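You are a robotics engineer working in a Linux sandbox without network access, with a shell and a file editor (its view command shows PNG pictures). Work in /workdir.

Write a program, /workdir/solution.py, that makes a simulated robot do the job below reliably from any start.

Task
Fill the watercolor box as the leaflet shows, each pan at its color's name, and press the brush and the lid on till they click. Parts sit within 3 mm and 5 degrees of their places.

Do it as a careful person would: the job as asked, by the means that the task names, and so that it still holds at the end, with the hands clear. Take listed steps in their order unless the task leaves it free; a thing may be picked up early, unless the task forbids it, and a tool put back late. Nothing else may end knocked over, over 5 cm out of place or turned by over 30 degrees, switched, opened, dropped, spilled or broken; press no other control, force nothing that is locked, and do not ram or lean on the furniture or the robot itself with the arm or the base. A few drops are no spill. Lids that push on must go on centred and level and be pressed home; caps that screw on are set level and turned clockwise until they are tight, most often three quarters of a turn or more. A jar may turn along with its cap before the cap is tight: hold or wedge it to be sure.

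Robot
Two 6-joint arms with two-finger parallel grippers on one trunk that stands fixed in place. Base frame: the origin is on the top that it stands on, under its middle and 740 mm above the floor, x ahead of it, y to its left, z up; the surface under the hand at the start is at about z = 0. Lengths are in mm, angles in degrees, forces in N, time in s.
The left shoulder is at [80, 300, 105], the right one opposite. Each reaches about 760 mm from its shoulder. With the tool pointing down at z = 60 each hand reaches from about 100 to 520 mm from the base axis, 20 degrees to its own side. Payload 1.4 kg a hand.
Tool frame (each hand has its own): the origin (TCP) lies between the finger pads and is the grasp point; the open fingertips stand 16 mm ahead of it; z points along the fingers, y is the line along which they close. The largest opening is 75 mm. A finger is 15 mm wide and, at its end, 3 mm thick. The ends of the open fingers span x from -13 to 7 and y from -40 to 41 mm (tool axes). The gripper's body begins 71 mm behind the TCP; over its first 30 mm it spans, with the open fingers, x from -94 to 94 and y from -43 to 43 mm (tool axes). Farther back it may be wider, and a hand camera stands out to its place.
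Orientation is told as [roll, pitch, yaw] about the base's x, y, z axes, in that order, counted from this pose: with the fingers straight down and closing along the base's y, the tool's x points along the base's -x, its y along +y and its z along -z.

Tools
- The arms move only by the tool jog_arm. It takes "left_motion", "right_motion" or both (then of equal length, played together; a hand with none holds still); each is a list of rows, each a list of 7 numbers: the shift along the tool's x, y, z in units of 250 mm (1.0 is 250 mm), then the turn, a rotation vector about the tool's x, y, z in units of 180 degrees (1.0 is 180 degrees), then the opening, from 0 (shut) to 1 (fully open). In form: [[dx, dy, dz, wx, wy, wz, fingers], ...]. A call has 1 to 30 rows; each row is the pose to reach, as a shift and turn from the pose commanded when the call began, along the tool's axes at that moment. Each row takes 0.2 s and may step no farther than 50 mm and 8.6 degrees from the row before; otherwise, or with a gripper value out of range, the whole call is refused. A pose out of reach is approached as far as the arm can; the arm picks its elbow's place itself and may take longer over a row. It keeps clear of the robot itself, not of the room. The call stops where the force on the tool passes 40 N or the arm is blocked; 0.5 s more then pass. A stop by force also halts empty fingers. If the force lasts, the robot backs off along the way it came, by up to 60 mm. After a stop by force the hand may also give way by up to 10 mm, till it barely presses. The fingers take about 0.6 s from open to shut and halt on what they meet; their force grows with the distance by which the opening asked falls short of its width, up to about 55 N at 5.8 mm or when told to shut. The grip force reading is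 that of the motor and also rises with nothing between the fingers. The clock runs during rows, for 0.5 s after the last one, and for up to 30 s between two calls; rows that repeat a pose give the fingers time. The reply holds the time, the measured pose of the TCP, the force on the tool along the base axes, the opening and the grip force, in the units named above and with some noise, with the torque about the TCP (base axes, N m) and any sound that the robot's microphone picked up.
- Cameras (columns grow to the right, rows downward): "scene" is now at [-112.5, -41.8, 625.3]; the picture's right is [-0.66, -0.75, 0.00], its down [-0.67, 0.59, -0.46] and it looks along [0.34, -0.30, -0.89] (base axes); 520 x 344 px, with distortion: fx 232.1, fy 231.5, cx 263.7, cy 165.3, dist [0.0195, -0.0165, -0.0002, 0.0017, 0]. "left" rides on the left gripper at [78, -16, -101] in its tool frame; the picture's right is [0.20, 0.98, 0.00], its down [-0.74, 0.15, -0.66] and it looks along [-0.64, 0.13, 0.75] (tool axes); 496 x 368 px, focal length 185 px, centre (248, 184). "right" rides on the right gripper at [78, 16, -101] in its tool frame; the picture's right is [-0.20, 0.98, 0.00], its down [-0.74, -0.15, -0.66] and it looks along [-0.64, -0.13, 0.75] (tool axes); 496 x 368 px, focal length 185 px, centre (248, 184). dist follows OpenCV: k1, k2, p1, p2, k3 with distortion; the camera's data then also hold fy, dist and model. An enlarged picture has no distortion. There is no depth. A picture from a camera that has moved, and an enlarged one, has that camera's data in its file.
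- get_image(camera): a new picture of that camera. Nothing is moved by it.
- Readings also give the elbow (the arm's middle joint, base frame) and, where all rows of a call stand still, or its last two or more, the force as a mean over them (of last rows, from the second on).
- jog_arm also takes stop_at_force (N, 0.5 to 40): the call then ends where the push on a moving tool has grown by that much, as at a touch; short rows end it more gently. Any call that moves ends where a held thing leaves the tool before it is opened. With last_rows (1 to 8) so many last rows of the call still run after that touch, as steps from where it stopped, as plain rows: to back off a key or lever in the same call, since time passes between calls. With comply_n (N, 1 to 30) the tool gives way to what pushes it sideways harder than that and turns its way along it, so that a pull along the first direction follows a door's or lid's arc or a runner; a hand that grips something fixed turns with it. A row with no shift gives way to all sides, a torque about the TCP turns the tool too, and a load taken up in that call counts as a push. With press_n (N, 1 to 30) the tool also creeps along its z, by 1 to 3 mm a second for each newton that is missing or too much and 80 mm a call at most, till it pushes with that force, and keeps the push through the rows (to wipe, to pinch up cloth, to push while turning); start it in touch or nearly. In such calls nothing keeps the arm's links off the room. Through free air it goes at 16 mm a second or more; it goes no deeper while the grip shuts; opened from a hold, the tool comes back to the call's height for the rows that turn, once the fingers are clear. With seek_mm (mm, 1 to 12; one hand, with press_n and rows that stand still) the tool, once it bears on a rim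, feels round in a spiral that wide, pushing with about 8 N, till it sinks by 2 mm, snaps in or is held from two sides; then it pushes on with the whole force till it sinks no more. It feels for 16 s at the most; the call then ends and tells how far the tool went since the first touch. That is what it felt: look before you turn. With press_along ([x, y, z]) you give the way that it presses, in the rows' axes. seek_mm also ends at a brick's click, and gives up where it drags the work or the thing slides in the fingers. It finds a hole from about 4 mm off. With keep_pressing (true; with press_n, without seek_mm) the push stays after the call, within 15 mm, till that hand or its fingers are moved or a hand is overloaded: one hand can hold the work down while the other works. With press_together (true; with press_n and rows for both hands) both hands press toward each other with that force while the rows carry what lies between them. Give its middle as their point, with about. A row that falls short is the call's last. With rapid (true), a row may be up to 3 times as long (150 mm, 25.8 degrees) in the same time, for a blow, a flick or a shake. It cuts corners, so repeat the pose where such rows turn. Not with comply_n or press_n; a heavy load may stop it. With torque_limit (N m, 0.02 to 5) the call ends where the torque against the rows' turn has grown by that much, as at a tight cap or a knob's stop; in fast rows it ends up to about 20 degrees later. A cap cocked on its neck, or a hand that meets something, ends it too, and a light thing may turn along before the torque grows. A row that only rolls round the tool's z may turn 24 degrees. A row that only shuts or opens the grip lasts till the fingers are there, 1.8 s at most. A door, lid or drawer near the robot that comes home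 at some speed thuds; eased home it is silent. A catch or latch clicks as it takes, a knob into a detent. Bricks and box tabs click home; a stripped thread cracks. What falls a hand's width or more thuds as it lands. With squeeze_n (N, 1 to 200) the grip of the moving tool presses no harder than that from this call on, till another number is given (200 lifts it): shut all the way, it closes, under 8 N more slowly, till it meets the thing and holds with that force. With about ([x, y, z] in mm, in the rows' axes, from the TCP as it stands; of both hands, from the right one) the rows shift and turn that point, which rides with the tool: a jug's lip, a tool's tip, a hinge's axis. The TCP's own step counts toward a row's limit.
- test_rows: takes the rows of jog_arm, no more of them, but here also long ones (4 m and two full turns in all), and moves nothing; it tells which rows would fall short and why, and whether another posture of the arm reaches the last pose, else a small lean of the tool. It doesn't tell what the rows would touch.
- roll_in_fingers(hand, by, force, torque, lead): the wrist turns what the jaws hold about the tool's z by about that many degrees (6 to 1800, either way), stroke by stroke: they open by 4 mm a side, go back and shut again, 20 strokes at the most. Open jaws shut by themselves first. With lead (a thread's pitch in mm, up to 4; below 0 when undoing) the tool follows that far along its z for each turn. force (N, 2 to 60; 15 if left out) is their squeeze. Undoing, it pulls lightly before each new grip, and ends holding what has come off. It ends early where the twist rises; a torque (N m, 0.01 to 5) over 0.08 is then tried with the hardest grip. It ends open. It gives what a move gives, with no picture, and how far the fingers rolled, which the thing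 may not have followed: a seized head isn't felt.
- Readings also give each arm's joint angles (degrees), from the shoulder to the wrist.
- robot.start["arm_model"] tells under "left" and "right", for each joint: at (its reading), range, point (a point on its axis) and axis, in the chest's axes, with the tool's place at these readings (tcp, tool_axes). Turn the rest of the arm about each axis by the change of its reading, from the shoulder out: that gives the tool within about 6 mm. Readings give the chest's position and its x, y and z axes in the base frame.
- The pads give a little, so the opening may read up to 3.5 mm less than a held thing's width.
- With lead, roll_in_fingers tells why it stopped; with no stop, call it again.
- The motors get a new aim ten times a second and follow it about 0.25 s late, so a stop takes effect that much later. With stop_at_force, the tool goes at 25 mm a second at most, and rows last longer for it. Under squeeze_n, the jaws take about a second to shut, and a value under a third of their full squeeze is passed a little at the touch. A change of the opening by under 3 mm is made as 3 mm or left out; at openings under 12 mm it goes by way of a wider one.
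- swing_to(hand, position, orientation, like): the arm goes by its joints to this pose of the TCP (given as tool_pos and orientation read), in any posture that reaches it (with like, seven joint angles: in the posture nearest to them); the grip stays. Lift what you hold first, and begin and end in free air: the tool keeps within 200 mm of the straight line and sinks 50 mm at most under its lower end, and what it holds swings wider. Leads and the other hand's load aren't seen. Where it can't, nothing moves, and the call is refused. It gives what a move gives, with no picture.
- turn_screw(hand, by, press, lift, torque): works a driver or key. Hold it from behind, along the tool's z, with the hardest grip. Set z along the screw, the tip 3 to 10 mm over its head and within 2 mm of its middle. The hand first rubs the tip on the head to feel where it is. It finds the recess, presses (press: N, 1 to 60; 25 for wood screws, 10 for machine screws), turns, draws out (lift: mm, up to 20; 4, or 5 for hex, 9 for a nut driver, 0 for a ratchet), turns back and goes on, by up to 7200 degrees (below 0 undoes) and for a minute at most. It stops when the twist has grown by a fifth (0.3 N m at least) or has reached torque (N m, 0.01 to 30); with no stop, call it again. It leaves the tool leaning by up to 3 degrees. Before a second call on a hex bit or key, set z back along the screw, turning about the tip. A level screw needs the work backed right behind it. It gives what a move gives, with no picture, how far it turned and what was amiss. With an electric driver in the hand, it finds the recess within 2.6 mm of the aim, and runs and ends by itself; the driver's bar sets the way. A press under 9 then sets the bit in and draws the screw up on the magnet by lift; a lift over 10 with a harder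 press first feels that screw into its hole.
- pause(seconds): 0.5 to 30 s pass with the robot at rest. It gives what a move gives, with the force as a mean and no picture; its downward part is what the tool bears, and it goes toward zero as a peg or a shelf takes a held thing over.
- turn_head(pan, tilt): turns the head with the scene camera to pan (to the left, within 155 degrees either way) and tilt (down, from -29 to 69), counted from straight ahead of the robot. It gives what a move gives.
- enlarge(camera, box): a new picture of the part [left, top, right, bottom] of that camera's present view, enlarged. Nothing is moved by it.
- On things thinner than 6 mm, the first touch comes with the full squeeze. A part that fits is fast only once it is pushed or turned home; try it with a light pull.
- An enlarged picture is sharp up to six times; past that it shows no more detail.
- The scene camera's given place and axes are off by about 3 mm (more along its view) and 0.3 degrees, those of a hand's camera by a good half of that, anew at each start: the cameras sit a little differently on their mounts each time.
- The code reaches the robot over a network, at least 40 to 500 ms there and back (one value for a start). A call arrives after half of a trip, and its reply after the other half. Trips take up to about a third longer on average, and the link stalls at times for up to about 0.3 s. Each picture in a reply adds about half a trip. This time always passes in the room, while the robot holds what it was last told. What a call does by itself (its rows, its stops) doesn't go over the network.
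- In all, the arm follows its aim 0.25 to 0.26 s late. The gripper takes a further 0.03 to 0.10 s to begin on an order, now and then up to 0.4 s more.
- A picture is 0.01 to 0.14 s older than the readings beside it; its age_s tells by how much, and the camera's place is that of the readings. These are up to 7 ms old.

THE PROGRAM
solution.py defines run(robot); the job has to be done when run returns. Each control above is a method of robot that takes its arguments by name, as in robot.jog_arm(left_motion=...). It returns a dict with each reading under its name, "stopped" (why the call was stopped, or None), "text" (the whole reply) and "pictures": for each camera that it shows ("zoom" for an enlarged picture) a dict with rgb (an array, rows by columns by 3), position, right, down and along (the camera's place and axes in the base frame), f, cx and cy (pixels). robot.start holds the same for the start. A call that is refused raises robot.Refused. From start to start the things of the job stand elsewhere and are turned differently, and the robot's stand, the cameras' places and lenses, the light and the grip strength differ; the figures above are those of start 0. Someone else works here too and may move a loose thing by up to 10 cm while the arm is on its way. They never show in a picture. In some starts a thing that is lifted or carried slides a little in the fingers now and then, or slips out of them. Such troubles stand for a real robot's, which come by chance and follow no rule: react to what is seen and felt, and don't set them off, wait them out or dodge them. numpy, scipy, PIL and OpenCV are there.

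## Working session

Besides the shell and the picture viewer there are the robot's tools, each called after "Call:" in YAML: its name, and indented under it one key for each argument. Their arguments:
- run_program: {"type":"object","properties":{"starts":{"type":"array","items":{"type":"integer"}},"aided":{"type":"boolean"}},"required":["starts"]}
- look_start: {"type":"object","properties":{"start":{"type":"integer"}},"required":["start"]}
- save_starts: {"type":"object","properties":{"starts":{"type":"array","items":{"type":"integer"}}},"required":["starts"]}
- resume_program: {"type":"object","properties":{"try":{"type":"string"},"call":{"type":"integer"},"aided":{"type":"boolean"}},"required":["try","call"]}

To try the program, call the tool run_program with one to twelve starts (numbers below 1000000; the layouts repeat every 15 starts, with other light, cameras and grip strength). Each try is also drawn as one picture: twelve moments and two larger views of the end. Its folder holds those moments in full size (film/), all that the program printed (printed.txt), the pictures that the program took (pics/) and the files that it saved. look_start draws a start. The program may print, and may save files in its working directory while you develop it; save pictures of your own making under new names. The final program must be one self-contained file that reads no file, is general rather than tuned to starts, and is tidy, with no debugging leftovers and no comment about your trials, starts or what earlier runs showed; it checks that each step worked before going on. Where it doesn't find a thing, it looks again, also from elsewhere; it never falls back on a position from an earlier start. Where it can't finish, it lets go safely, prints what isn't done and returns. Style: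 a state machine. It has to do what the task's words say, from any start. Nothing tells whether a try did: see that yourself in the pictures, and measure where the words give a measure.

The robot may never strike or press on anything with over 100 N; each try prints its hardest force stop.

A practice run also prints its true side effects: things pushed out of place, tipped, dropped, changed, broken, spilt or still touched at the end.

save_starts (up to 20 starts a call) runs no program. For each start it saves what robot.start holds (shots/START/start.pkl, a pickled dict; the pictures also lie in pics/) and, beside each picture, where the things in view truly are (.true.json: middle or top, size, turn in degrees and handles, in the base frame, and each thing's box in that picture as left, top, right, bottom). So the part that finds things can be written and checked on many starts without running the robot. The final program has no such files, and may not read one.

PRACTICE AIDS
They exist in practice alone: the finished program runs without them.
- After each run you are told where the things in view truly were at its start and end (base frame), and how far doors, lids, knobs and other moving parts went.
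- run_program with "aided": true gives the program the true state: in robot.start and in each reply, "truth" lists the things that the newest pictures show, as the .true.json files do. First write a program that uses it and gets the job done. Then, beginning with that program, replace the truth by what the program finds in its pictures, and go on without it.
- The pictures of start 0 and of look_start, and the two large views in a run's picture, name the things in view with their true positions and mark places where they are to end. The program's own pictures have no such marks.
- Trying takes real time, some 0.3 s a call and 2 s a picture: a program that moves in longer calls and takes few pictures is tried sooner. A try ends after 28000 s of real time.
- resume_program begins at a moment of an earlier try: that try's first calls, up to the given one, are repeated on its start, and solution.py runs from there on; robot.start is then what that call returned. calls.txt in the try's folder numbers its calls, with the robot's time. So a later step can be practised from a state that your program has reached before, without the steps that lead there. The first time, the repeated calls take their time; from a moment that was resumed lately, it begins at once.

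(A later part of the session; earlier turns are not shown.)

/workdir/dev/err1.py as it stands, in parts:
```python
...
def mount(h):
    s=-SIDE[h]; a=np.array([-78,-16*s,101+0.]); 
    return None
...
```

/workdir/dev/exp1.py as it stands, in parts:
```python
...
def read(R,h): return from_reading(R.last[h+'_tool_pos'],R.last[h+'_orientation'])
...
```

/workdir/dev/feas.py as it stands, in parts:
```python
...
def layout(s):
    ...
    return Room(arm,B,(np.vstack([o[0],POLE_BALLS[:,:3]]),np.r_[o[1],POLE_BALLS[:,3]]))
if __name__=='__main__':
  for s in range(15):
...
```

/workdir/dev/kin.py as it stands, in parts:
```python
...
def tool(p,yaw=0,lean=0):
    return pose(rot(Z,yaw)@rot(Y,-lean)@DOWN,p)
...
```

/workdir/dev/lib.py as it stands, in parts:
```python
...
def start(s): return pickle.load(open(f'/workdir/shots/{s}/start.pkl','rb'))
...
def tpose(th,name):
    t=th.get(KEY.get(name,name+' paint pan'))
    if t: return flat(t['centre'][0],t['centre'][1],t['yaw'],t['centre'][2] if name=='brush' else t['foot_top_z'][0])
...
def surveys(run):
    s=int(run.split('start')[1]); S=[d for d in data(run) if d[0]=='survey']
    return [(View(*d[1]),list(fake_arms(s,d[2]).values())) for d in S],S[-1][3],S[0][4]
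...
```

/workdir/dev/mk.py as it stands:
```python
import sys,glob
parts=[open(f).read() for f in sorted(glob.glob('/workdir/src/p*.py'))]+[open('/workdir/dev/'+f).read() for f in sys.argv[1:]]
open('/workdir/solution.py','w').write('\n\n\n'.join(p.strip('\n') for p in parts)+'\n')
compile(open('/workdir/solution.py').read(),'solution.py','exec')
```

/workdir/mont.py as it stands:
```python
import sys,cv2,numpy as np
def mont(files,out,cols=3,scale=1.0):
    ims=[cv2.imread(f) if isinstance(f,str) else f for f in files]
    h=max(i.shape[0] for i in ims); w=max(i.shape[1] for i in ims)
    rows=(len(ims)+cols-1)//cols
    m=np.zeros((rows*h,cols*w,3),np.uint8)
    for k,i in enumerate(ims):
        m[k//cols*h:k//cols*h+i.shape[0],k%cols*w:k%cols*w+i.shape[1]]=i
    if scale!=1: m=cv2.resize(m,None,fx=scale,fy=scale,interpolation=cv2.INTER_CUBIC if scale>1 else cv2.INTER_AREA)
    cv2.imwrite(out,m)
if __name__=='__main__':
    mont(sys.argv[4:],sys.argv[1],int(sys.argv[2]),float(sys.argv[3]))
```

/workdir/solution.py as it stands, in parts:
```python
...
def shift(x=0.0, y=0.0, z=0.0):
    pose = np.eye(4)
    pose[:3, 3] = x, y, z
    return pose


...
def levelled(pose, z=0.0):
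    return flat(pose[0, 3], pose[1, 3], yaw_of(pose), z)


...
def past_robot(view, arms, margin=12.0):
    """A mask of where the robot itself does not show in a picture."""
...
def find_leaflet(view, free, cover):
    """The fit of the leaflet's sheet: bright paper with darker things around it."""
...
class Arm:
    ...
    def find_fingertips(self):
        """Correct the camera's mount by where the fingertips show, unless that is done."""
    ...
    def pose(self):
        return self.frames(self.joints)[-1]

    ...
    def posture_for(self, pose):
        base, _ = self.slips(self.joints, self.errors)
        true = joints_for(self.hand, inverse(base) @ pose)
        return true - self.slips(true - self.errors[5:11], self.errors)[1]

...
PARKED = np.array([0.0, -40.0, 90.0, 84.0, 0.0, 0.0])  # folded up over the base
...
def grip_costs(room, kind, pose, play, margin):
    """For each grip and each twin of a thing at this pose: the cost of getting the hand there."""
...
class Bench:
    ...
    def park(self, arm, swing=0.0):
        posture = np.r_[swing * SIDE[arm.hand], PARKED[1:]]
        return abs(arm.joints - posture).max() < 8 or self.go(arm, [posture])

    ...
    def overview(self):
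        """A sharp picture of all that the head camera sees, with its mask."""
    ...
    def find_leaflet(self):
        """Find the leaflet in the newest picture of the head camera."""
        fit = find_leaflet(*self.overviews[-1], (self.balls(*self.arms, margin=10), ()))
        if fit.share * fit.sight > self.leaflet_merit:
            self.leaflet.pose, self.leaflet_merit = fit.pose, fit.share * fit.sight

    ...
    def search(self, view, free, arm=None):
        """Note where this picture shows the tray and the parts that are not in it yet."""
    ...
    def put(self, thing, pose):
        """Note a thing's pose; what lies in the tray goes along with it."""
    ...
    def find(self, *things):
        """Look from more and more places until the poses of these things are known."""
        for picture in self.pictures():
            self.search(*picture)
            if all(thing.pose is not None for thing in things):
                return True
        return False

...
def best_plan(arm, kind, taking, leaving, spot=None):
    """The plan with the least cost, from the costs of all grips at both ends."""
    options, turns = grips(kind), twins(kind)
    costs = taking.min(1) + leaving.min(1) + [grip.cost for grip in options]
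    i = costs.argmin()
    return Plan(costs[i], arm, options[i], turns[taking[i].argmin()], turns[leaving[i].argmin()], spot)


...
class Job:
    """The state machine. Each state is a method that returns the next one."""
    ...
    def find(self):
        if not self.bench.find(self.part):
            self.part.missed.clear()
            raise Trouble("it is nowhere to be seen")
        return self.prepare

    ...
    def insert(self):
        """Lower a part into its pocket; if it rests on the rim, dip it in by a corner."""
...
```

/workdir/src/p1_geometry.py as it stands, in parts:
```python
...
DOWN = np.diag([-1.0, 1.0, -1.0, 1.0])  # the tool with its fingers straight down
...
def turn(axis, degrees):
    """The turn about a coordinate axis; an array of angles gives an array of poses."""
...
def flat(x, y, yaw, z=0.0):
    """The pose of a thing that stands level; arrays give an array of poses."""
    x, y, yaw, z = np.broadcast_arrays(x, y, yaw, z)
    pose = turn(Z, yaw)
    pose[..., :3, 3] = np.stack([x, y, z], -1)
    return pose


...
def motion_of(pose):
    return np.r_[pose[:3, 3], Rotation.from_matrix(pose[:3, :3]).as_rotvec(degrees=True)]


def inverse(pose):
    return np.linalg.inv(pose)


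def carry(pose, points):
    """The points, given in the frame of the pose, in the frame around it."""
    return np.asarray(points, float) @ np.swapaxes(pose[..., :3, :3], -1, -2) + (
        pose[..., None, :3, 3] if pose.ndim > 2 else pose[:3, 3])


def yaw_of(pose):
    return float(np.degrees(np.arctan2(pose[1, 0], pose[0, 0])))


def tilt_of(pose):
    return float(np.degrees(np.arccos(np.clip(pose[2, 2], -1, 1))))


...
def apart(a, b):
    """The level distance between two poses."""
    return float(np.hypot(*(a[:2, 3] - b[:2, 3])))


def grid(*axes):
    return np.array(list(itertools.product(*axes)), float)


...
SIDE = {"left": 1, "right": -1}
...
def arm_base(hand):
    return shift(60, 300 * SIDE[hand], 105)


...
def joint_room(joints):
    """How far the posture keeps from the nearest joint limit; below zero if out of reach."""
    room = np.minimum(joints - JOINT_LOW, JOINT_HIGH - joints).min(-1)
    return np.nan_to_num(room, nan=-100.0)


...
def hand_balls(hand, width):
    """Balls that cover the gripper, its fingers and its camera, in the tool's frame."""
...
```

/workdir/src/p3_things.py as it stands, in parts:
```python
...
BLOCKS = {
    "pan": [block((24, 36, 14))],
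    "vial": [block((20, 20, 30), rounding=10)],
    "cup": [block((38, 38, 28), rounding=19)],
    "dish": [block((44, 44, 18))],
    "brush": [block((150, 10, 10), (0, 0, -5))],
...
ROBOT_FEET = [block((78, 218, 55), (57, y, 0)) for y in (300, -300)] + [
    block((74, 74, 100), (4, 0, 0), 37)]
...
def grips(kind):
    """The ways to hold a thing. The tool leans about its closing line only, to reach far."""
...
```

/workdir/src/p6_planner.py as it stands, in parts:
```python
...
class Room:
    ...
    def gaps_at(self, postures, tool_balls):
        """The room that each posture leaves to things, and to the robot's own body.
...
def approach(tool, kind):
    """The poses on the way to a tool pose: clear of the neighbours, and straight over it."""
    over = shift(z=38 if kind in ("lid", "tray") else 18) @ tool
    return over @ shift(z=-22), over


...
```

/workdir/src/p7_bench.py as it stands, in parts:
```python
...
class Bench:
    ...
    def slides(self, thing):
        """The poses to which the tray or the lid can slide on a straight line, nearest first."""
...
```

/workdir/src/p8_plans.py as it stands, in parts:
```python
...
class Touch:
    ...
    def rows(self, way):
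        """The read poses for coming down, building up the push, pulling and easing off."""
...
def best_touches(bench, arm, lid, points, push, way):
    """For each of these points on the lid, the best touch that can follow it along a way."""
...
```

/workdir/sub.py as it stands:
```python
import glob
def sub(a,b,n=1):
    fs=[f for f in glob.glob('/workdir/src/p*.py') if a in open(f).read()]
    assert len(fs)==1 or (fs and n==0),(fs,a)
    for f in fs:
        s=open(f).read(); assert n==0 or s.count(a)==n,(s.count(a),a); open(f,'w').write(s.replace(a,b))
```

```bash
cd /workdir; wc -l src/*.py; grep -n "def rows" -A14 src/p8_plans.py; sed -n 30,75p src/p4b_finding.py
```

```text
   196 src/p1_geometry.py
   114 src/p2_pictures.py
   142 src/p3_things.py
   253 src/p4_outlines.py
   174 src/p4b_finding.py
   205 src/p5_arm.py
   178 src/p6_planner.py
   338 src/p7_bench.py
   165 src/p8_plans.py
   348 src/p9_job.py
  2113 total
93:    def rows(self, way):
94-        """The read poses for coming down, building up the push, pulling and easing off."""
95-        force = 12 * self.push + 3.5 * way / np.linalg.norm(way) if self.push[2] else 7 * self.push
96-        count = int(np.linalg.norm(way) / 7) + 1
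97-        pushes = np.r_[0, 0, 0, np.linspace(0, 1, 7), np.ones(count + 1), 0.75, 0.5, 0.25, 0, 0, 0]
98-        backs = np.r_[12, 12, 6, np.zeros(count + 12), 6, 12]
99-        lifts = np.r_[12, np.zeros(len(pushes) - 1)]
100-        shares = np.clip((np.arange(len(pushes)) - 9) / count, 0, 1)
101-        poses = [shift(*way * share - back * self.push + (0, 0, lift)) @ self.tool
102-                 for share, back, lift in zip(shares, backs, lifts)]
103-        return self.arm.bearing(poses, np.outer(pushes, force))
104-
105-
106-def best_touches(bench, arm, lid, points, push, way):
107-    """For each of these points on the lid, the best touch that can follow it along a way."""


@dataclass
class Pattern:
    """How a kind of thing looks from above."""
    kind: str
    step: float
    yaws: range
    count: int  # how many of the likeliest places to look into
    share: float  # of its edges, how many have to show there
    marks: list  # features, each with the height and the points at which it shows


PATTERNS = [
    Pattern("tray", 5, range(0, 360, 5), 3, 0.6, [
        ("dark", DECK, patch((250, 20), (0, 0), 5)),
        ("dark", DECK, np.vstack([patch((90, 10), (80, y), 5) for y in (58, -58)])),
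        ("not dark", DECK, patch((140, 10), (-44, 58), 5)),
        ("not dark", DECK, patch((140, 10), (-44, -58), 5)), ("bare", 7, ring((295, 175), 5))]),
    Pattern("pan", 1.5, range(0, 180, 10), 16, 0.48, [
        ("line", 14, side) for side in np.split(ring((22.5, 34.5), 1.15), [20, 50, 70])] + [
        ("not line", 14, patch((12, 24), (0, 0), 1.5))]),
    Pattern("pan", 2.5, range(0, 180, 12), 12, 0.45, [
        ("vivid", 14, patch((17.5, 30), (0, 0), 2.5)), ("not vivid", 14, ring((30, 42), 2.5))]),
    Pattern("vial", 2, range(1), 6, 0.55, [
        ("dark", 30, ring(11, 2)), ("red", 18, ring(18, 2)), ("bare", 15, ring(56, 2))]),
    Pattern("dish", 2, range(0, 90, 10), 4, 0.7, [
        ("light", 18, side) for side in np.split(ring((40, 40), 2), 4)] + [
        ("bare", 9, ring((70, 70), 3))]),
    Pattern("brush", 2.5, range(0, 180, 4), 4, 0.55, [
        ("red", BRUSH_AXIS, patch((50, 5), (x, 0), 2.5)) for x in (-27, 27)] + [
        ("not red", BRUSH_AXIS, patch((100, 5), (0, y), 2.5)) for y in (12, -12)]),
    Pattern("cup", 1.5, range(1), 14, 0.4, [
        ("edge", 28, arc) for arc in np.array_split(ring(35, 1.5), 4)] + [
        ("bare", 14, ring(76, 3))]),
    Pattern("lid", 3, range(0, 180, 6), 5, 0.65, [
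        ("dark", 50, patch((30, 9), (x, 0), 3)) for x in (-17, 17)] + [
        ("bare", 50, side) for side in np.split(ring((104, 60), 4), [26, 41, 67])]),
]


def likely_poses(view, maps, free, pattern, area):
    """The level poses in an area (two corners) at which the picture looks most like a pattern."""
    plans = []
    xs, ys = (np.arange(low, high, pattern.step) for low, high in np.transpose(area))
    for name, z, _ in pattern.marks:
```

```bash
cd /workdir; python3 - <<'EOF'
import sys; sys.path.insert(0,'/workdir')
from sub import sub
sub('''        bench = self.bench
        picture = bench.overview()
        bench.find_leaflet()
        bench.search(*picture)
        for arm in bench.arms:
            arm.find_fingertips()
        bench.park(*bench.arms)
        picture = bench.overview()
        bench.find_leaflet()
        for thing in (bench.tray, *bench.parts):  # this picture is the better one
            thing.lost = True
        bench.search(*picture)
        if any(thing.lost for thing in (bench.tray, *bench.parts)):
            bench.find(bench.tray, *bench.parts)
        return self.choose
''','''        """Look at the bench, once before the arms move and once when they are out of the way."""
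        bench, things = self.bench, [self.bench.tray, *self.bench.parts]
        for _ in range(2):
            picture = bench.overview()
            bench.find_leaflet()
            for thing in things:
                thing.lost = True
            bench.search(*picture)
            for arm in bench.arms:
                arm.find_fingertips()
                bench.park(arm)
        for thing in things:
            thing.lost = thing.pose is None
        if any(thing.lost for thing in things):
            bench.find(*things)
        return self.choose
''')
sub('''self.tray_is_rough |= kind == "tray" and self.tray.pose is not None''','''self.tray_is_rough |= kind == "tray" and any(a.looks for a in self.arms)''')
EOF
cat > dev/log.py <<'EOF'
import pickle,time,traceback,sys
np.set_printoptions(suppress=True,linewidth=200,precision=1)
KEY={'vial':'amber vial','cup':'steel water cup','dish':'square mixing dish','brush':'travel brush','lid':'clear lid','tray':'watercolor tray'}
LOG=open('log.txt','w',buffering=1); DATA=[]; ST={'t':0,'n':0,'truth':{},'view':None,'t0':time.time(),'limit':3300}
def log(*a): print('%4d %5.0f'%(ST['n'],ST['t']),*a,file=LOG)
def pack(v): return (cv2.imencode('.jpg',v.rgb,[1,95])[1],(v.focal,*v.middle),v.camera)
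class Spy:
    def __init__(s,robot): s.r=robot; s.start=robot.start; s.Refused=robot.Refused; s.eat(robot.start)
    def eat(s,r):
        for t in r.get('truth') or []: ST['truth'][t['name']]=t
        ST['t']=r.get('t',ST['t'])
        if r.get('stopped'): log('   STOP',r['stopped'][:110])
        for l in r.get('text','').splitlines():
            if l.startswith('heard'): log('  ',l)
    def __getattr__(s,n):
        def f(**k):
            if time.time()-ST['t0']>ST['limit']: raise KeyError('real time is up')
            ST['n']+=1; r=getattr(s.r,n)(**k); s.eat(r); return r
        return f
def true(name): return ST['truth'].get(KEY.get(name,name+' paint pan'))
def tp(name):
    t=true(name)
    if t: return flat(t['centre'][0],t['centre'][1],t['yaw'],t['centre'][2] if name=='brush' else t['foot_top_z'][0])
def tstr(name):
    t=true(name); return f"true {t['centre']} yaw {t['yaw']} tilt {t['tilt']} z {t['foot_top_z']}" if t else ''
def trel(p):
    return motion_of(inverse(tp('tray')@p.seat)@tp(p.name))[:3] if p.seat is not None and true(p.name) and true('tray') else ''
def ps(p): return 'None' if p is None else '(%.0f,%.0f,%.1f|%.0f)'%(*p[:3,3],yaw_of(p))
def wrapm(cls,name,after=None,before=None):
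    old=getattr(cls,name)
    def f(s,*a,**k):
        b=before(s,*a,**k) if before else None; r=old(s,*a,**k)
        if after: after(s,r,b,*a,**k)
        return r
    setattr(cls,name,f)
STATES='survey choose find prepare reach grasp carry set_down insert clip close release check draw_in drag recover reroute finish shove stand_up sweep'.split()
_fit=fit_outline; FITS=[]
def fit_outline(*a,**k):
    f=_fit(*a,**k); FITS.append(f); return f
def best():
    f=max(FITS,key=lambda f:f.share) if FITS else None; n=len(FITS); FITS.clear(); return '%.2f/%.2f/%d'%(f.share,f.sight,n) if f else '-'
def clear(*a,**k): FITS.clear()
for n in [n for n in STATES if hasattr(Job,n)]:
    wrapm(Job,n,before=lambda s,n=n:log(n.upper(),s.part.name if s.part else '',s.arm.hand if s.arm else ''))
def after_look(s,v,b,*a,**k): ST['view']=v; DATA.append((ST['n'],s.hand,pack(v),s.pose,s.width,s.held if s.load else None,{n:tp(n) for n in (ST['job'].part.name if ST['job'].part else 'lid','tray')}))
wrapm(Arm,'look',after_look)
wrapm(Arm,'find_fingertips',lambda s,r,b:FITS and log('  tips',s.hand,best(),motion_of(s.mount@inverse(s.told_mount))[:3]),clear)
wrapm(Bench,'overview',lambda s,r,b:DATA.append((ST['n'],'scene',pack(r[0]),{a.hand:a.joints for a in s.arms},dict(ST['truth']))))
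wrapm(Bench,'find_leaflet',lambda s,r,b:log('  leaflet',ps(s.leaflet.pose)))
wrapm(Bench,'search',lambda s,r,b,*a:log('  search',*[t.name[:4]+(':?' if t.lost else ':%.0f'%apart(t.pose,tp(t.name)) if true(t.name) else ps(t.pose)) for t in b]),lambda s,*a:[t for t in (s.tray,*s.parts) if t.lost])
wrapm(Bench,'see_tray',lambda s,r,b,*a,**k:log('  tray',best(),None if r is None else motion_of(inverse(b)@r)),lambda s,*a,**k:(clear(),s.tray.pose)[1])
wrapm(Bench,'see',lambda s,r,b,arm,t,*a:log('  see',r,best(),ps(b),ps(t.pose),tstr(t.name)),lambda s,arm,t,*a:(clear(),t.pose)[1])
wrapm(Bench,'see_load',lambda s,r,b,arm,p:log('  load',r,best(),motion_of(p.grip.tool@arm.held),'w %.1f'%arm.width),clear)
wrapm(Bench,'see_seated',lambda s,r,b,arm,p:log('  seated %.2f'%r.share,motion_of(r.pose),trel(p),tstr(p.name)))
wrapm(Bench,'go',lambda s,r,b,arm,*a,**k:log('  go',arm.hand,r,arm.joints.round()))
wrapm(Job,'measure',lambda s,r,b,**k:log('  offset',r,'F',s.arm.force,trel(s.part)))
def logplan(f):
    def g(*a):
        p=f(*a)
        if p: log('  plan',p.arm.hand,'cost %.1f'%p.cost,'w',p.grip.width,'lean %.0f'%(180-tilt_of(p.grip.tool)),'tip',carry(p.grip.tool,(0,0,16)),'spot',ps(p.spot))
        return p
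    return g
plan_to_seat,plan_to_draw_in=logplan(plan_to_seat),logplan(plan_to_draw_in)
_drag=plan_to_drag
def plan_to_drag(bench,lid):
    r=_drag(bench,lid)
    if r: log('  stroke',r[1],*[f'{t.arm.hand} c{t.cost:.1f} at {carry(inverse(lid.pose)@t.tool,(0,0,16))} lean {180-tilt_of(t.tool):.0f} q {t.arm.posture_for(t.tool).round()}' for t in r[0]],tstr('lid'))
    return r
_print=print
def print(*a,**k):
    if 'file' not in k: log('!!',*a)
    _print(*a,**k)
def run(robot):
    ST['t0']=time.time(); job=ST['job']=Job(Spy(robot))
    try:
        if 'SETUP' in globals(): SETUP(job)
        job.run()
    except Exception: print(traceback.format_exc())
    finally:
        pickle.dump(DATA,open('data.pkl','wb')); _print('real',round(time.time()-ST['t0']),'sim',round(ST['t']))
EOF
cd dev; cat t4.py; python3 -m pyflakes ../src/p1_geometry.py 2>&1 | head -3; python3 mk.py && python3 -m pyflakes ../solution.py
```

```text
from lib import *
for s in (16,23,25,27,28):
  V,th,L=surveys(f'014_start{s}')
  class R: start=start(s%15)
  B=Bench(R)
  for v,arms in V:
    t0=time.time(); B.arms=arms; B.overviews.append((v,past_robot(v,arms))); B.leaflet.pose=L; t1=time.time(); old=[t.pose for t in (B.tray,*B.parts)]; B.search(*B.overviews[-1])
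    print(s,*[t.name[:3]+(':?' if t.pose is None else ':%.0f'%apart(t.pose,tpose(th,t.name)) if tpose(th,t.name) is not None else ':!')+('.' if t.pose is o else '') for t,o in zip((B.tray,*B.parts),old)],'%.0f %.0f'%(t1-t0,time.time()-t1))
python3.13: No module named pyflakes
python3.13: No module named pyflakes
```

```bash
cd /workdir/dev; cat > lint.py <<'EOF'
import ast,builtins,symtable,re,sys
src=open('/workdir/solution.py').read(); top=symtable.symtable(src,'s','exec')
defined={s.get_name() for s in top.get_symbols() if s.is_assigned() or s.is_imported() or s.is_namespace()}
def walk(t):
    for s in t.get_symbols():
        if s.is_global() and s.is_referenced() and s.get_name() not in defined and not hasattr(builtins,s.get_name()): print('undefined',s.get_name(),t.get_name())
        if t.get_type()=='function' and s.is_local() and not s.is_referenced() and s.get_name() not in('_','self','.0') and not any(s.get_name() in c.get_identifiers() for c in t.get_children()): print('unused local',s.get_name(),t.get_name())
    for c in t.get_children(): walk(c)
walk(top)
names=defined|{n.name for n in ast.walk(ast.parse(src)) if isinstance(n,ast.FunctionDef)}
for n in sorted(names):
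    if len(re.findall(r'\b'+n+r'\b',src))<2: print('unused',n)
for i,l in enumerate(src.splitlines(),1):
    if len(l)>100: print('long',i,len(l),l.strip()[:50])
EOF
python3 mk.py; python3 lint.py
cat > t4.py <<'EOF'
from lib import *
for s in (16,23,25,27,28):
  V,th,L=surveys(f'014_start{s}')
  class R: start=start(s%15)
  B=Bench(R)
  for v,arms in V:
    for t in (B.tray,*B.parts): t.lost=True
    t0=time.time(); B.arms=arms; B.overviews.append((v,past_robot(v,arms))); B.leaflet.pose=L; t1=time.time(); B.search(*B.overviews[-1])
    print(s,*[t.name[:3]+(':?' if t.lost else ':%.0f'%apart(t.pose,tpose(th,t.name)) if tpose(th,t.name) is not None else ':!') for t in (B.tray,*B.parts)],'%.0f %.0f'%(t1-t0,time.time()-t1))
EOF
cat > t5.py <<'EOF'
from feas import *
def bench_of(s):
    parts,tray,L,arms=layout(s)
    class R: start=start(s)
    B=Bench(R); B.leaflet.pose=L; B.put(B.tray,tray)
    for p,q in zip(B.parts,parts): B.put(p,levelled(q.pose,17 if p.kind=='brush' else 0))
    for a in B.arms: a.joints=PARKED.copy()
    return B
if __name__=='__main__':
  for s in (1,2,4,6,7,10):
    B=bench_of(s); lid=B.parts[-1]
    for p in B.parts[:-1]: p.done=True
    B.put(B.tray,B.tray.pose); t0=time.time()
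    p=plan_to_draw_in(B,None)
    print(s,'tray',B.tray.pose[:2,3],round(yaw_of(B.tray.pose)),p and (p.arm.hand,round(p.cost,1),p.spot[:2,3],round(180-tilt_of(p.grip.tool))),'%.0fs'%(time.time()-t0))
    if p: B.put(B.tray,p.spot)
    for k in range(5):
        t0=time.time(); r=plan_to_drag(B,lid)
        if not r: print('   none','%.0fs'%(time.time()-t0)); break
        print('   lid',lid.pose[:2,3],'way',r[1],*[f'{t.arm.hand} c{t.cost:.1f} at {carry(inverse(lid.pose)@t.tool,(0,0,16))} lean {180-tilt_of(t.tool):.0f} q {t.arm.posture_for(t.tool).round()}' for t in r[0]],'%.0fs'%(time.time()-t0))
        for t in r[0]: t.rows(r[1])
        lid.pose=shift(*r[1])@lid.pose
        c={}
        for a in B.arms:
            room=B.room(a,lid); c[a.hand]=best_plan(a,'lid',grip_costs(room,'lid',lid.pose,12,1),grip_costs(room,'lid',B.tray.pose@lid.seat,4,.3))
        if min(p.cost for p in c.values())<np.inf: print('   ok',lid.pose[:2,3],{h:(round(p.cost,1),round(180-tilt_of(p.grip.tool))) for h,p in c.items()}); break
EOF
(python3 t4.py > t4.txt 2>&1 &) ; python3 t5.py; sleep 20; cat t4.txt
```

```text
unused local row job_parts
unused local y job_parts
unused local pose blocks_of
unused local angles brush_outline
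unused local step patch
unused local base frames
unused local forces bearing
unused local tips bearing
unused local outward vantages
unused local free vantages
unused local corner corner_first
unused local axis corner_first
unused local skip blocks
unused local spread search
unused local cover search
unused local reach search
unused local twist search
unused local working plan_to_seat
unused local way best_touches
unused local leftward strokes
unused local middles strokes
unused local last press
unused tilt_of
unused wrap
long 525 101 edges += [loop((22.8, 2.53), (x, BAR_ROWS[side], D
long 858 111 face, inner, outer = (carry(LEAFLET_SHEET @ shift(
long 1250 101 """The poses, in its seat's frame, that take a par
1 tray [533. 147.] -15 ('left', np.float64(7.5), array([220., -60.]), 25) 1s
   lid [697. 395.] way [-85.14 -98.24   0.  ] left c3.0 at [ 0.   34.67 38.  ] lean 40 q [ 1. 46. 70. 24. -3. 86.] 3s
   ok [611.86 296.76] {'left': (np.float64(8.0), 35), 'right': (np.float64(inf), 0)}
2 tray [ 485. -132.] -109 ('right', np.float64(2.4), array([240.,   0.]), 10) 0s
   lid [ 796. -121.] way [-129.58  -10.43    0.  ] right c2.7 at [-96.    34.67  38.  ] lean 40 q [ 7. 59. 47. 34. -3. 86.] 1s
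   lid [ 666.42 -131.43] way [-117.06   -9.42    0.  ] right c1.1 at [-32.    34.67  38.  ] lean 25 q [12. 51. 53. 51. -2. 85.] 5s
   ok [ 549.36 -140.86] {'left': (np.float64(inf), 0), 'right': (np.float64(3.4), 25)}
4 tray [503. -43.] 3 None 0s
   none 0s
6 tray [ 508. -145.] 74 ('right', np.float64(4.4), array([240.,   0.]), 20) 0s
   lid [ 785. -134.] way [-126.85  -28.46    0.  ] right c2.7 at [ 80.   -34.67  38.  ] lean 40 q [ 8. 57. 50. 33. -3. 86.] 2s
   lid [ 658.15 -162.46] way [-85.97 -19.29   0.  ] left c0.2 at [105.5 -70.5  17. ] lean 45 q [-40.  57.  59.  20.   3. -87.] right c1.1 at [105.5  70.5  17. ] lean 30 q [ -1.  52.  52.  50. -16. -29.] 3s
   ok [ 572.18 -181.75] {'left': (np.float64(inf), 0), 'right': (np.float64(3.4), 25)}
7 tray [ 523. -121.] 143 ('right', np.float64(4.2), array([260., -20.]), 10) 1s
   none 0s
10 tray [457. -87.] -108 ('right', np.float64(2.4), array([240.,   0.]), 10) 0s
   lid [752.  42.] way [-117.15  -56.36    0.  ] left c2.8 at [-96.   -17.33  38.  ] lean 40 q [-21.  60.  44.  36.   3. -86.] 2s
   lid [634.85 -14.36] way [-104.34  -50.2     0.  ] right c0.4 at [-96.   -34.67  38.  ] lean 15 q [21. 50. 50. 64. -1. 85.] 6s
   ok [530.51 -64.56] {'left': (np.float64(inf), 0), 'right': (np.float64(3.3), 25)}
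```

```bash
cd /workdir/dev; cat t4.txt; cat > t6.py <<'EOF'
from t5 import *
B=bench_of(4); lid=B.parts[-1]
for p in B.parts[:-1]: p.done=True
B.put(B.tray,B.tray.pose)
print(len(B.slides(B.tray)))
for arm in B.arms:
    room=B.room(arm,B.tray,other=PARKED)
    for g in grips('tray'):
        t=B.tray.pose@g.tool; q=arm.posture_for(np.array([t,*approach(t,'tray')]))
        if joint_room(q).min()>-5: print(arm.hand,round(180-tilt_of(g.tool)),q[0].round(),joint_room(q).round(),room.gaps_at(q[0],hand_balls(arm.hand,26)),room.gaps_at(q[0],hand_balls(arm.hand,21)))
for s in (4,7):
  B=bench_of(s); lid=B.parts[-1]
  for p in B.parts[:-1]: p.done=True
  B.put(B.tray,flat(240,0,yaw_of(B.tray.pose)))
  print(s,len(B.slides(lid)),B.leaflet.pose[:2,3],yaw_of(B.leaflet.pose),B.rest.pose[:2,3],yaw_of(B.rest.pose))
  rooms = [B.room(arm, lid, other=PARKED) for arm in B.arms]
  ease = np.array([[grip.cost] for grip in grips("lid")])
  goals = [pose[:2,3] for pose in B.slides(lid) if any((grip_costs(room, "lid", pose, 12, 5) + ease).min() < 3.5 for room in rooms)]
  print(np.array(goals[:12]).tolist())
  r=plan_to_drag(B,lid)
  print(r and (r[1],*[f'{t.arm.hand} c{t.cost:.1f} at {carry(inverse(lid.pose)@t.tool,(0,0,16))} lean {180-tilt_of(t.tool):.0f} q {t.arm.posture_for(t.tool).round()}' for t in r[0]]))
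EOF
python3 t6.py
```

```text
210
right 25 [30. 55. 45. 57. 11. 25.] [23.  6.  8.] [ 6.65 55.  ] [ 5.5 55. ]
right 30 [31. 48. 59. 46. 13. 24.] [37. 28. 28.] [ 5.97 55.  ] [ 5.5 55. ]
right 35 [32. 43. 69. 36. 16. 24.] [47. 41. 40.] [ 5.33 55.  ] [ 5.33 55.  ]
4 5 [534.01 188.34] -3.436125 [602.38 119.45] -29.000000000000004
[]
None
7 4 [550. 188.] 0.07749999999999996 [573.4 103.5] -29.999999999999996
[]
None
```

```bash
cd /workdir; python3 - <<'EOF'
from sub import sub
sub('''        self.footholds.append(pose[:2, 3])
''','''        x, y, _ = BLOCKS[thing.kind][0][1]
        self.footholds += list(carry(pose, grid((-x, x), (-y, y), (0,)))[:, :2])
''')
sub('''    for arm in bench.arms:
        room = bench.room(arm, tray, other=PARKED)
        taking = grip_costs(room, "tray", tray.pose, 12, 1, tray.barred) + (arm is not working)
        for spot in spots:
''','''    for arm in bench.arms:
        room = bench.room(arm, tray, other=PARKED)
        taking = grip_costs(room, "tray", tray.pose, 12, 1, tray.barred) + (arm is not working)
        room = bench.room(arm, tray, *bench.seated(), other=PARKED)
        for spot in spots:
''')
sub('''        along = [part for part in self.parts if part.done]
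        blocks = self.blocks(thing, *along) + ROBOT_FEET
''','''        blocks = self.blocks(thing, *self.seated()) + ROBOT_FEET
''')
sub('''    def other(self, arm):''','''    def seated(self):
        return [part for part in self.parts if part.done]

    def other(self, arm):''')
sub('''        for part in self.parts:
            if thing is self.tray and part.done:
                part.pose = pose @ part.seat
''','''        for part in self.seated() if thing is self.tray else ():
            part.pose = pose @ part.seat
''')
sub('''        for part in self.parts:
            if part.done and part.kind == "pan":
                blocks += [(part.pose @ shift(z=5.5), np.array([11, 17, 5.5]), 0)]
            elif part.done:
''','''        for part in self.seated():
            if part.kind == "pan":
                blocks += [(part.pose @ shift(z=5.5), np.array([11, 17, 5.5]), 0)]
            else:
''')
EOF
cd dev; cat t4.txt; python3 t5.py
```

```text
1 tray [533. 147.] -15 ('left', np.float64(4.9), array([240.,   0.]), 25) 1s
   lid [697. 395.] way [-85.14 -98.24   0.  ] left c3.0 at [ 0.   34.67 38.  ] lean 40 q [ 1. 46. 70. 24. -3. 86.] 5s
   ok [611.86 296.76] {'left': (np.float64(7.9), 35), 'right': (np.float64(inf), 0)}
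2 tray [ 485. -132.] -109 ('right', np.float64(2.4), array([240.,   0.]), 10) 1s
   lid [ 796. -121.] way [-129.58  -10.43    0.  ] right c2.7 at [-96.    34.67  38.  ] lean 40 q [ 7. 59. 47. 34. -3. 86.] 3s
   lid [ 666.42 -131.43] way [-117.06   -9.42    0.  ] right c1.1 at [-32.    34.67  38.  ] lean 25 q [12. 51. 53. 51. -2. 85.] 6s
   ok [ 549.36 -140.86] {'left': (np.float64(inf), 0), 'right': (np.float64(3.4), 25)}
4 tray [503. -43.] 3 ('right', np.float64(6.3), array([240.,   0.]), 25) 1s
   none 4s
6 tray [ 508. -145.] 74 ('right', np.float64(4.4), array([240.,   0.]), 20) 0s
   lid [ 785. -134.] way [-126.85  -28.46    0.  ] right c2.7 at [ 80.   -34.67  38.  ] lean 40 q [ 8. 57. 50. 33. -3. 86.] 2s
   lid [ 658.15 -162.46] way [-85.97 -19.29   0.  ] left c0.2 at [105.5 -70.5  17. ] lean 45 q [-40.  57.  59.  20.   3. -87.] right c1.1 at [105.5  70.5  17. ] lean 30 q [ -1.  52.  52.  50. -16. -29.] 3s
   ok [ 572.18 -181.75] {'left': (np.float64(inf), 0), 'right': (np.float64(3.4), 25)}
7 tray [ 523. -121.] 143 ('right', np.float64(2.9), array([240.,   0.]), 10) 1s
   none 2s
10 tray [457. -87.] -108 ('right', np.float64(2.4), array([240.,   0.]), 10) 0s
   lid [752.  42.] way [-117.15  -56.36    0.  ] left c2.8 at [-96.   -17.33  38.  ] lean 40 q [-21.  60.  44.  36.   3. -86.] 2s
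   lid [634.85 -14.36] way [-104.34  -50.2     0.  ] right c0.4 at [-96.   -34.67  38.  ] lean 15 q [21. 50. 50. 64. -1. 85.] 5s
   ok [530.51 -64.56] {'left': (np.float64(inf), 0), 'right': (np.float64(3.3), 25)}
```

```bash
cd /workdir/dev; cat > t6.py <<'EOF'
from t5 import *
for s in (4,7):
  B=bench_of(s); lid=B.parts[-1]
  for p in B.parts[:-1]: p.done=True
  B.put(B.tray,flat(240,0,yaw_of(B.tray.pose)))
  print(s,len(B.slides(lid)),B.leaflet.pose[:2,3],yaw_of(B.leaflet.pose),B.rest.pose[:2,3],yaw_of(B.rest.pose))
  rooms = [B.room(arm, lid, other=PARKED) for arm in B.arms]
  ease = np.array([[grip.cost] for grip in grips("lid")])
  goals = [pose[:2,3] for pose in B.slides(lid) if any((grip_costs(room, "lid", pose, 12, 5) + ease).min() < 3.5 for room in rooms)]
  print(np.array(goals[:12]).tolist())
  way=np.r_[goals[0]-lid.pose[:2,3],0]; way*=60/np.linalg.norm(way)
  for arm in B.arms:
    sg=SIDE[arm.hand]; P=carry(lid.pose,[(130.5*sg,y,z) for z in (17,28) for y in (55,45,30)])
    print(arm.hand,np.hypot(*(P[:,:2]-arm_base(arm.hand)[:2,3]).T),[round(t.cost,1) for t in best_touches(B,arm,lid,P,-sg*lid.pose[:3,0],way)])
    for lean in (45,55,62,70):
      for roll in (0,90,-90):
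        p=P[1]; b=arm_base(arm.hand); tool=flat(p[0],p[1],np.degrees(np.arctan2(p[1]-b[1,3],p[0]-b[0,3])),p[2])@turn(Y,-lean)@turn(Z,roll)@DOWN@shift(z=-16)
        q=arm.posture_for(tool); 
        print('   ',lean,roll,q.round(),B.room(arm,lid).gaps_at(q,hand_balls(arm.hand,0)),B.room(arm).gaps_at(arm.posture_for(shift(*12*sg*lid.pose[:3,0])@tool),hand_balls(arm.hand,0)))
EOF
python3 t6.py; timeout 500 python3 -u t4.py
```

```text
4 90 [534.01 188.34] -3.436125 [602.38 119.45] -29.000000000000004
[[520.0, -160.0], [520.0, -180.0], [500.0, -160.0], [520.0, -200.0], [500.0, -180.0], [500.0, -200.0], [480.0, -180.0], [480.0, -200.0], [480.0, -220.0], [460.0, -200.0], [460.0, -220.0], [440.0, -220.0]]
left [710.49 720.4  735.26 710.49 720.4  735.26] [np.float64(inf), np.float64(inf), np.float64(inf), np.float64(inf), np.float64(inf), np.float64(inf)]
    45 0 [-15.  nan  nan  nan  nan   0.] [-100. -100.] [-100. -100.]
    45 90 [-11.  nan  nan  nan  nan -87.] [-100. -100.] [-100. -100.]
    45 -90 [-19.  nan  nan  nan  nan  87.] [-100. -100.] [-100. -100.]
    55 0 [-15.  nan  nan  nan  nan   0.] [-100. -100.] [-100. -100.]
    55 90 [-10.  67.  46.  12.   4. -87.] [-26.78  55.  ] [-26.38  55.  ]
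    55 -90 [-19.  67.  46.  12.  -4.  87.] [-24.03  55.  ] [-13.66  55.  ]
    62 0 [-15.  68.  43.   8.   0.   0.] [-31.08  55.  ] [-31.08  55.  ]
    62 90 [-10.  64.  59.  -5.   4. -88.] [-21.68  55.  ] [-23.95  55.  ]
    62 -90 [-19.  64.  59.  -5.  -4.  88.] [-17.79  55.  ] [-17.64  55.  ]
    70 0 [-15.  63.  59. -12.   0.   0.] [-52.36  55.  ] [-52.36  55.  ]
    70 90 [-10.  64.  67. -21.   4. -88.] [-27.71  55.  ] [-34.59  55.  ]
    70 -90 [-19.  64.  67. -21.  -4.  88.] [-22.57  55.  ] [-22.52  55.  ]
right [673.11 682.49 696.59 673.11 682.49 696.59] [np.float64(0.2), np.float64(0.2), np.float64(0.2), np.float64(0.2), np.float64(0.2), np.float64(0.3)]
    45 0 [13. nan nan nan nan  0.] [-100. -100.] [-100. -100.]
    45 90 [ 18.  62.  49.  24.   3. -87.] [15.5 55. ] [-4.35 55.  ]
    45 -90 [ 9. 62. 49. 24. -3. 87.] [15.5 55. ] [ 6.34 55.  ]
    55 0 [13. 60. 53. 13.  0. -0.] [-12.09  55.  ] [-12.09  55.  ]
    55 90 [ 18.  56.  69.   1.   4. -87.] [15.13 55.  ] [-4.24 55.  ]
    55 -90 [ 8. 56. 69.  1. -4. 87.] [15.13 55.  ] [ 6.56 55.  ]
    62 0 [13. 55. 67. -4. -0. -0.] [-31.08  55.  ] [-31.08  55.  ]
    62 90 [ 18.  55.  77. -14.   4. -88.] [11.3 55. ] [-2.4 55. ]
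    62 -90 [  8.  55.  77. -14.  -4.  88.] [11.3 55. ] [ 6.69 55.  ]
    70 0 [ 13.  54.  78. -21.   0.   0.] [-52.36  55.  ] [-52.36  55.  ]
    70 90 [ 18.  56.  84. -30.   5. -88.] [-1.65 55.  ] [-1.65 55.  ]
    70 -90 [  8.  56.  84. -30.  -5.  88.] [-1.65 55.  ] [-1.65 55.  ]
7 91 [550. 188.] 0.07749999999999996 [573.4 103.5] -29.999999999999996
[[500.0, -240.0], [480.0, -260.0]]
left [685.74 695.64 710.49 685.74 695.64 710.49] [np.float64(inf), np.float64(inf), np.float64(inf), np.float64(inf), np.float64(inf), np.float64(inf)]
    45 0 [-12.  nan  nan  nan  nan   0.] [-100. -100.] [-100. -100.]
    45 90 [ -8.  68.  38.  30.   3. -87.] [-24.75  55.  ] [-26.94  55.  ]
    45 -90 [-17.  68.  38.  30.  -3.  87.] [-21.93  55.  ] [-21.93  55.  ]
    55 0 [-12.  65.  43.  17.   0.   0.] [-12.09  55.  ] [-14.1  55. ]
    55 90 [ -7.  59.  62.   4.   4. -87.] [-25.72  55.  ] [-33.02  55.  ]
    55 -90 [-17.  59.  62.   4.  -4.  87.] [-40.65  55.  ] [-40.65  55.  ]
    62 0 [-12.  59.  60.  -1.   0.   0.] [-31.08  55.  ] [-31.08  55.  ]
    62 90 [ -7.  58.  71. -11.   4. -88.] [-34.82  55.  ] [-40.98  55.  ]
    62 -90 [-17.  58.  71. -11.  -4.  88.] [-50.12  55.  ] [-52.15  55.  ]
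    70 0 [-12.  56.  72. -18.   0.  -0.] [-52.36  55.  ] [-52.36  55.  ]
    70 90 [ -7.  59.  78. -27.   5. -88.] [-45.03  55.  ] [-52.55  55.  ]
    70 -90 [-17.  59.  78. -27.  -5.  88.] [-51.17  55.  ] [-57.02  55.  ]
right [680.47 689.83 703.92 680.47 689.83 703.92] [np.float64(0.3), np.float64(0.3), np.float64(0.3), np.float64(0.3), np.float64(0.3), np.float64(0.3)]
    45 0 [16. nan nan nan nan -0.] [-100. -100.] [-100. -100.]
    45 90 [ 21.  65.  43.  27.   3. -87.] [15.5 55. ] [-4.35 55.  ]
    45 -90 [12. 65. 43. 27. -3. 87.] [15.5 55. ] [ 6.35 55.  ]
    55 0 [16. 62. 47. 15. -0. -0.] [-12.09  55.  ] [-12.09  55.  ]
    55 90 [ 21.  58.  65.   2.   4. -87.] [15.13 55.  ] [-4.21 55.  ]
    55 -90 [12. 58. 65.  2. -4. 87.] [15.13 55.  ] [ 6.56 55.  ]
    62 0 [16. 57. 63. -2. -0. -0.] [-31.08  55.  ] [-31.08  55.  ]
    62 90 [ 21.  56.  74. -12.   4. -88.] [11.3 55. ] [-2.37 55.  ]
    62 -90 [ 12.  56.  74. -12.  -4.  88.] [11.3 55. ] [ 6.69 55.  ]
    70 0 [ 16.  55.  74. -20.   0.   0.] [-52.36  55.  ] [-52.36  55.  ]
    70 90 [ 21.  57.  81. -28.   5. -88.] [-1.65 55.  ] [-1.65 55.  ]
    70 -90 [ 11.  57.  81. -28.  -5.  88.] [-1.65 55.  ] [-1.65 55.  ]
16 tra:7 ora:5 pin:3 yel:2 red:2 pur:3 tea:4 bro:4 blu:4 gre:3 bla:4 via:9 dis:3 cup:6 bru:8 lid:? 0 16
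16 tra:7 ora:5 pin:3 yel:2 red:2 pur:3 tea:4 bro:4 blu:4 gre:3 bla:4 via:9 dis:3 cup:6 bru:8 lid:15 0 15
23 tra:? ora:2 pin:6 yel:5 red:6 pur:4 tea:5 bro:2 blu:7 gre:5 bla:6 via:? dis:3 cup:8 bru:9 lid:11 0 16
23 tra:5 ora:2 pin:6 yel:5 red:6 pur:4 tea:5 bro:2 blu:7 gre:5 bla:6 via:8 dis:3 cup:8 bru:9 lid:11 0 16
25 tra:6 ora:3 pin:4 yel:5 red:5 pur:3 tea:6 bro:4 blu:6 gre:5 bla:6 via:6 dis:6 cup:5 bru:? lid:12 0 17
25 tra:6 ora:4 pin:4 yel:5 red:5 pur:3 tea:6 bro:4 blu:6 gre:5 bla:6 via:6 dis:? cup:5 bru:? lid:12 0 13
27 tra:7 ora:6 pin:7 yel:7 red:8 pur:7 tea:8 bro:7 blu:10 gre:8 bla:8 via:9 dis:10 cup:9 bru:9 lid:? 0 16
27 tra:7 ora:6 pin:7 yel:7 red:8 pur:7 tea:8 bro:7 blu:10 gre:8 bla:8 via:10 dis:10 cup:9 bru:9 lid:? 0 14
28 tra:? ora:4 pin:4 yel:5 red:4 pur:3 tea:6 bro:4 blu:5 gre:4 bla:6 via:7 dis:8 cup:4 bru:? lid:11 0 16
28 tra:6 ora:4 pin:4 yel:5 red:4 pur:3 tea:6 bro:4 blu:5 gre:4 bla:6 via:7 dis:8 cup:4 bru:8 lid:? 0 16
```

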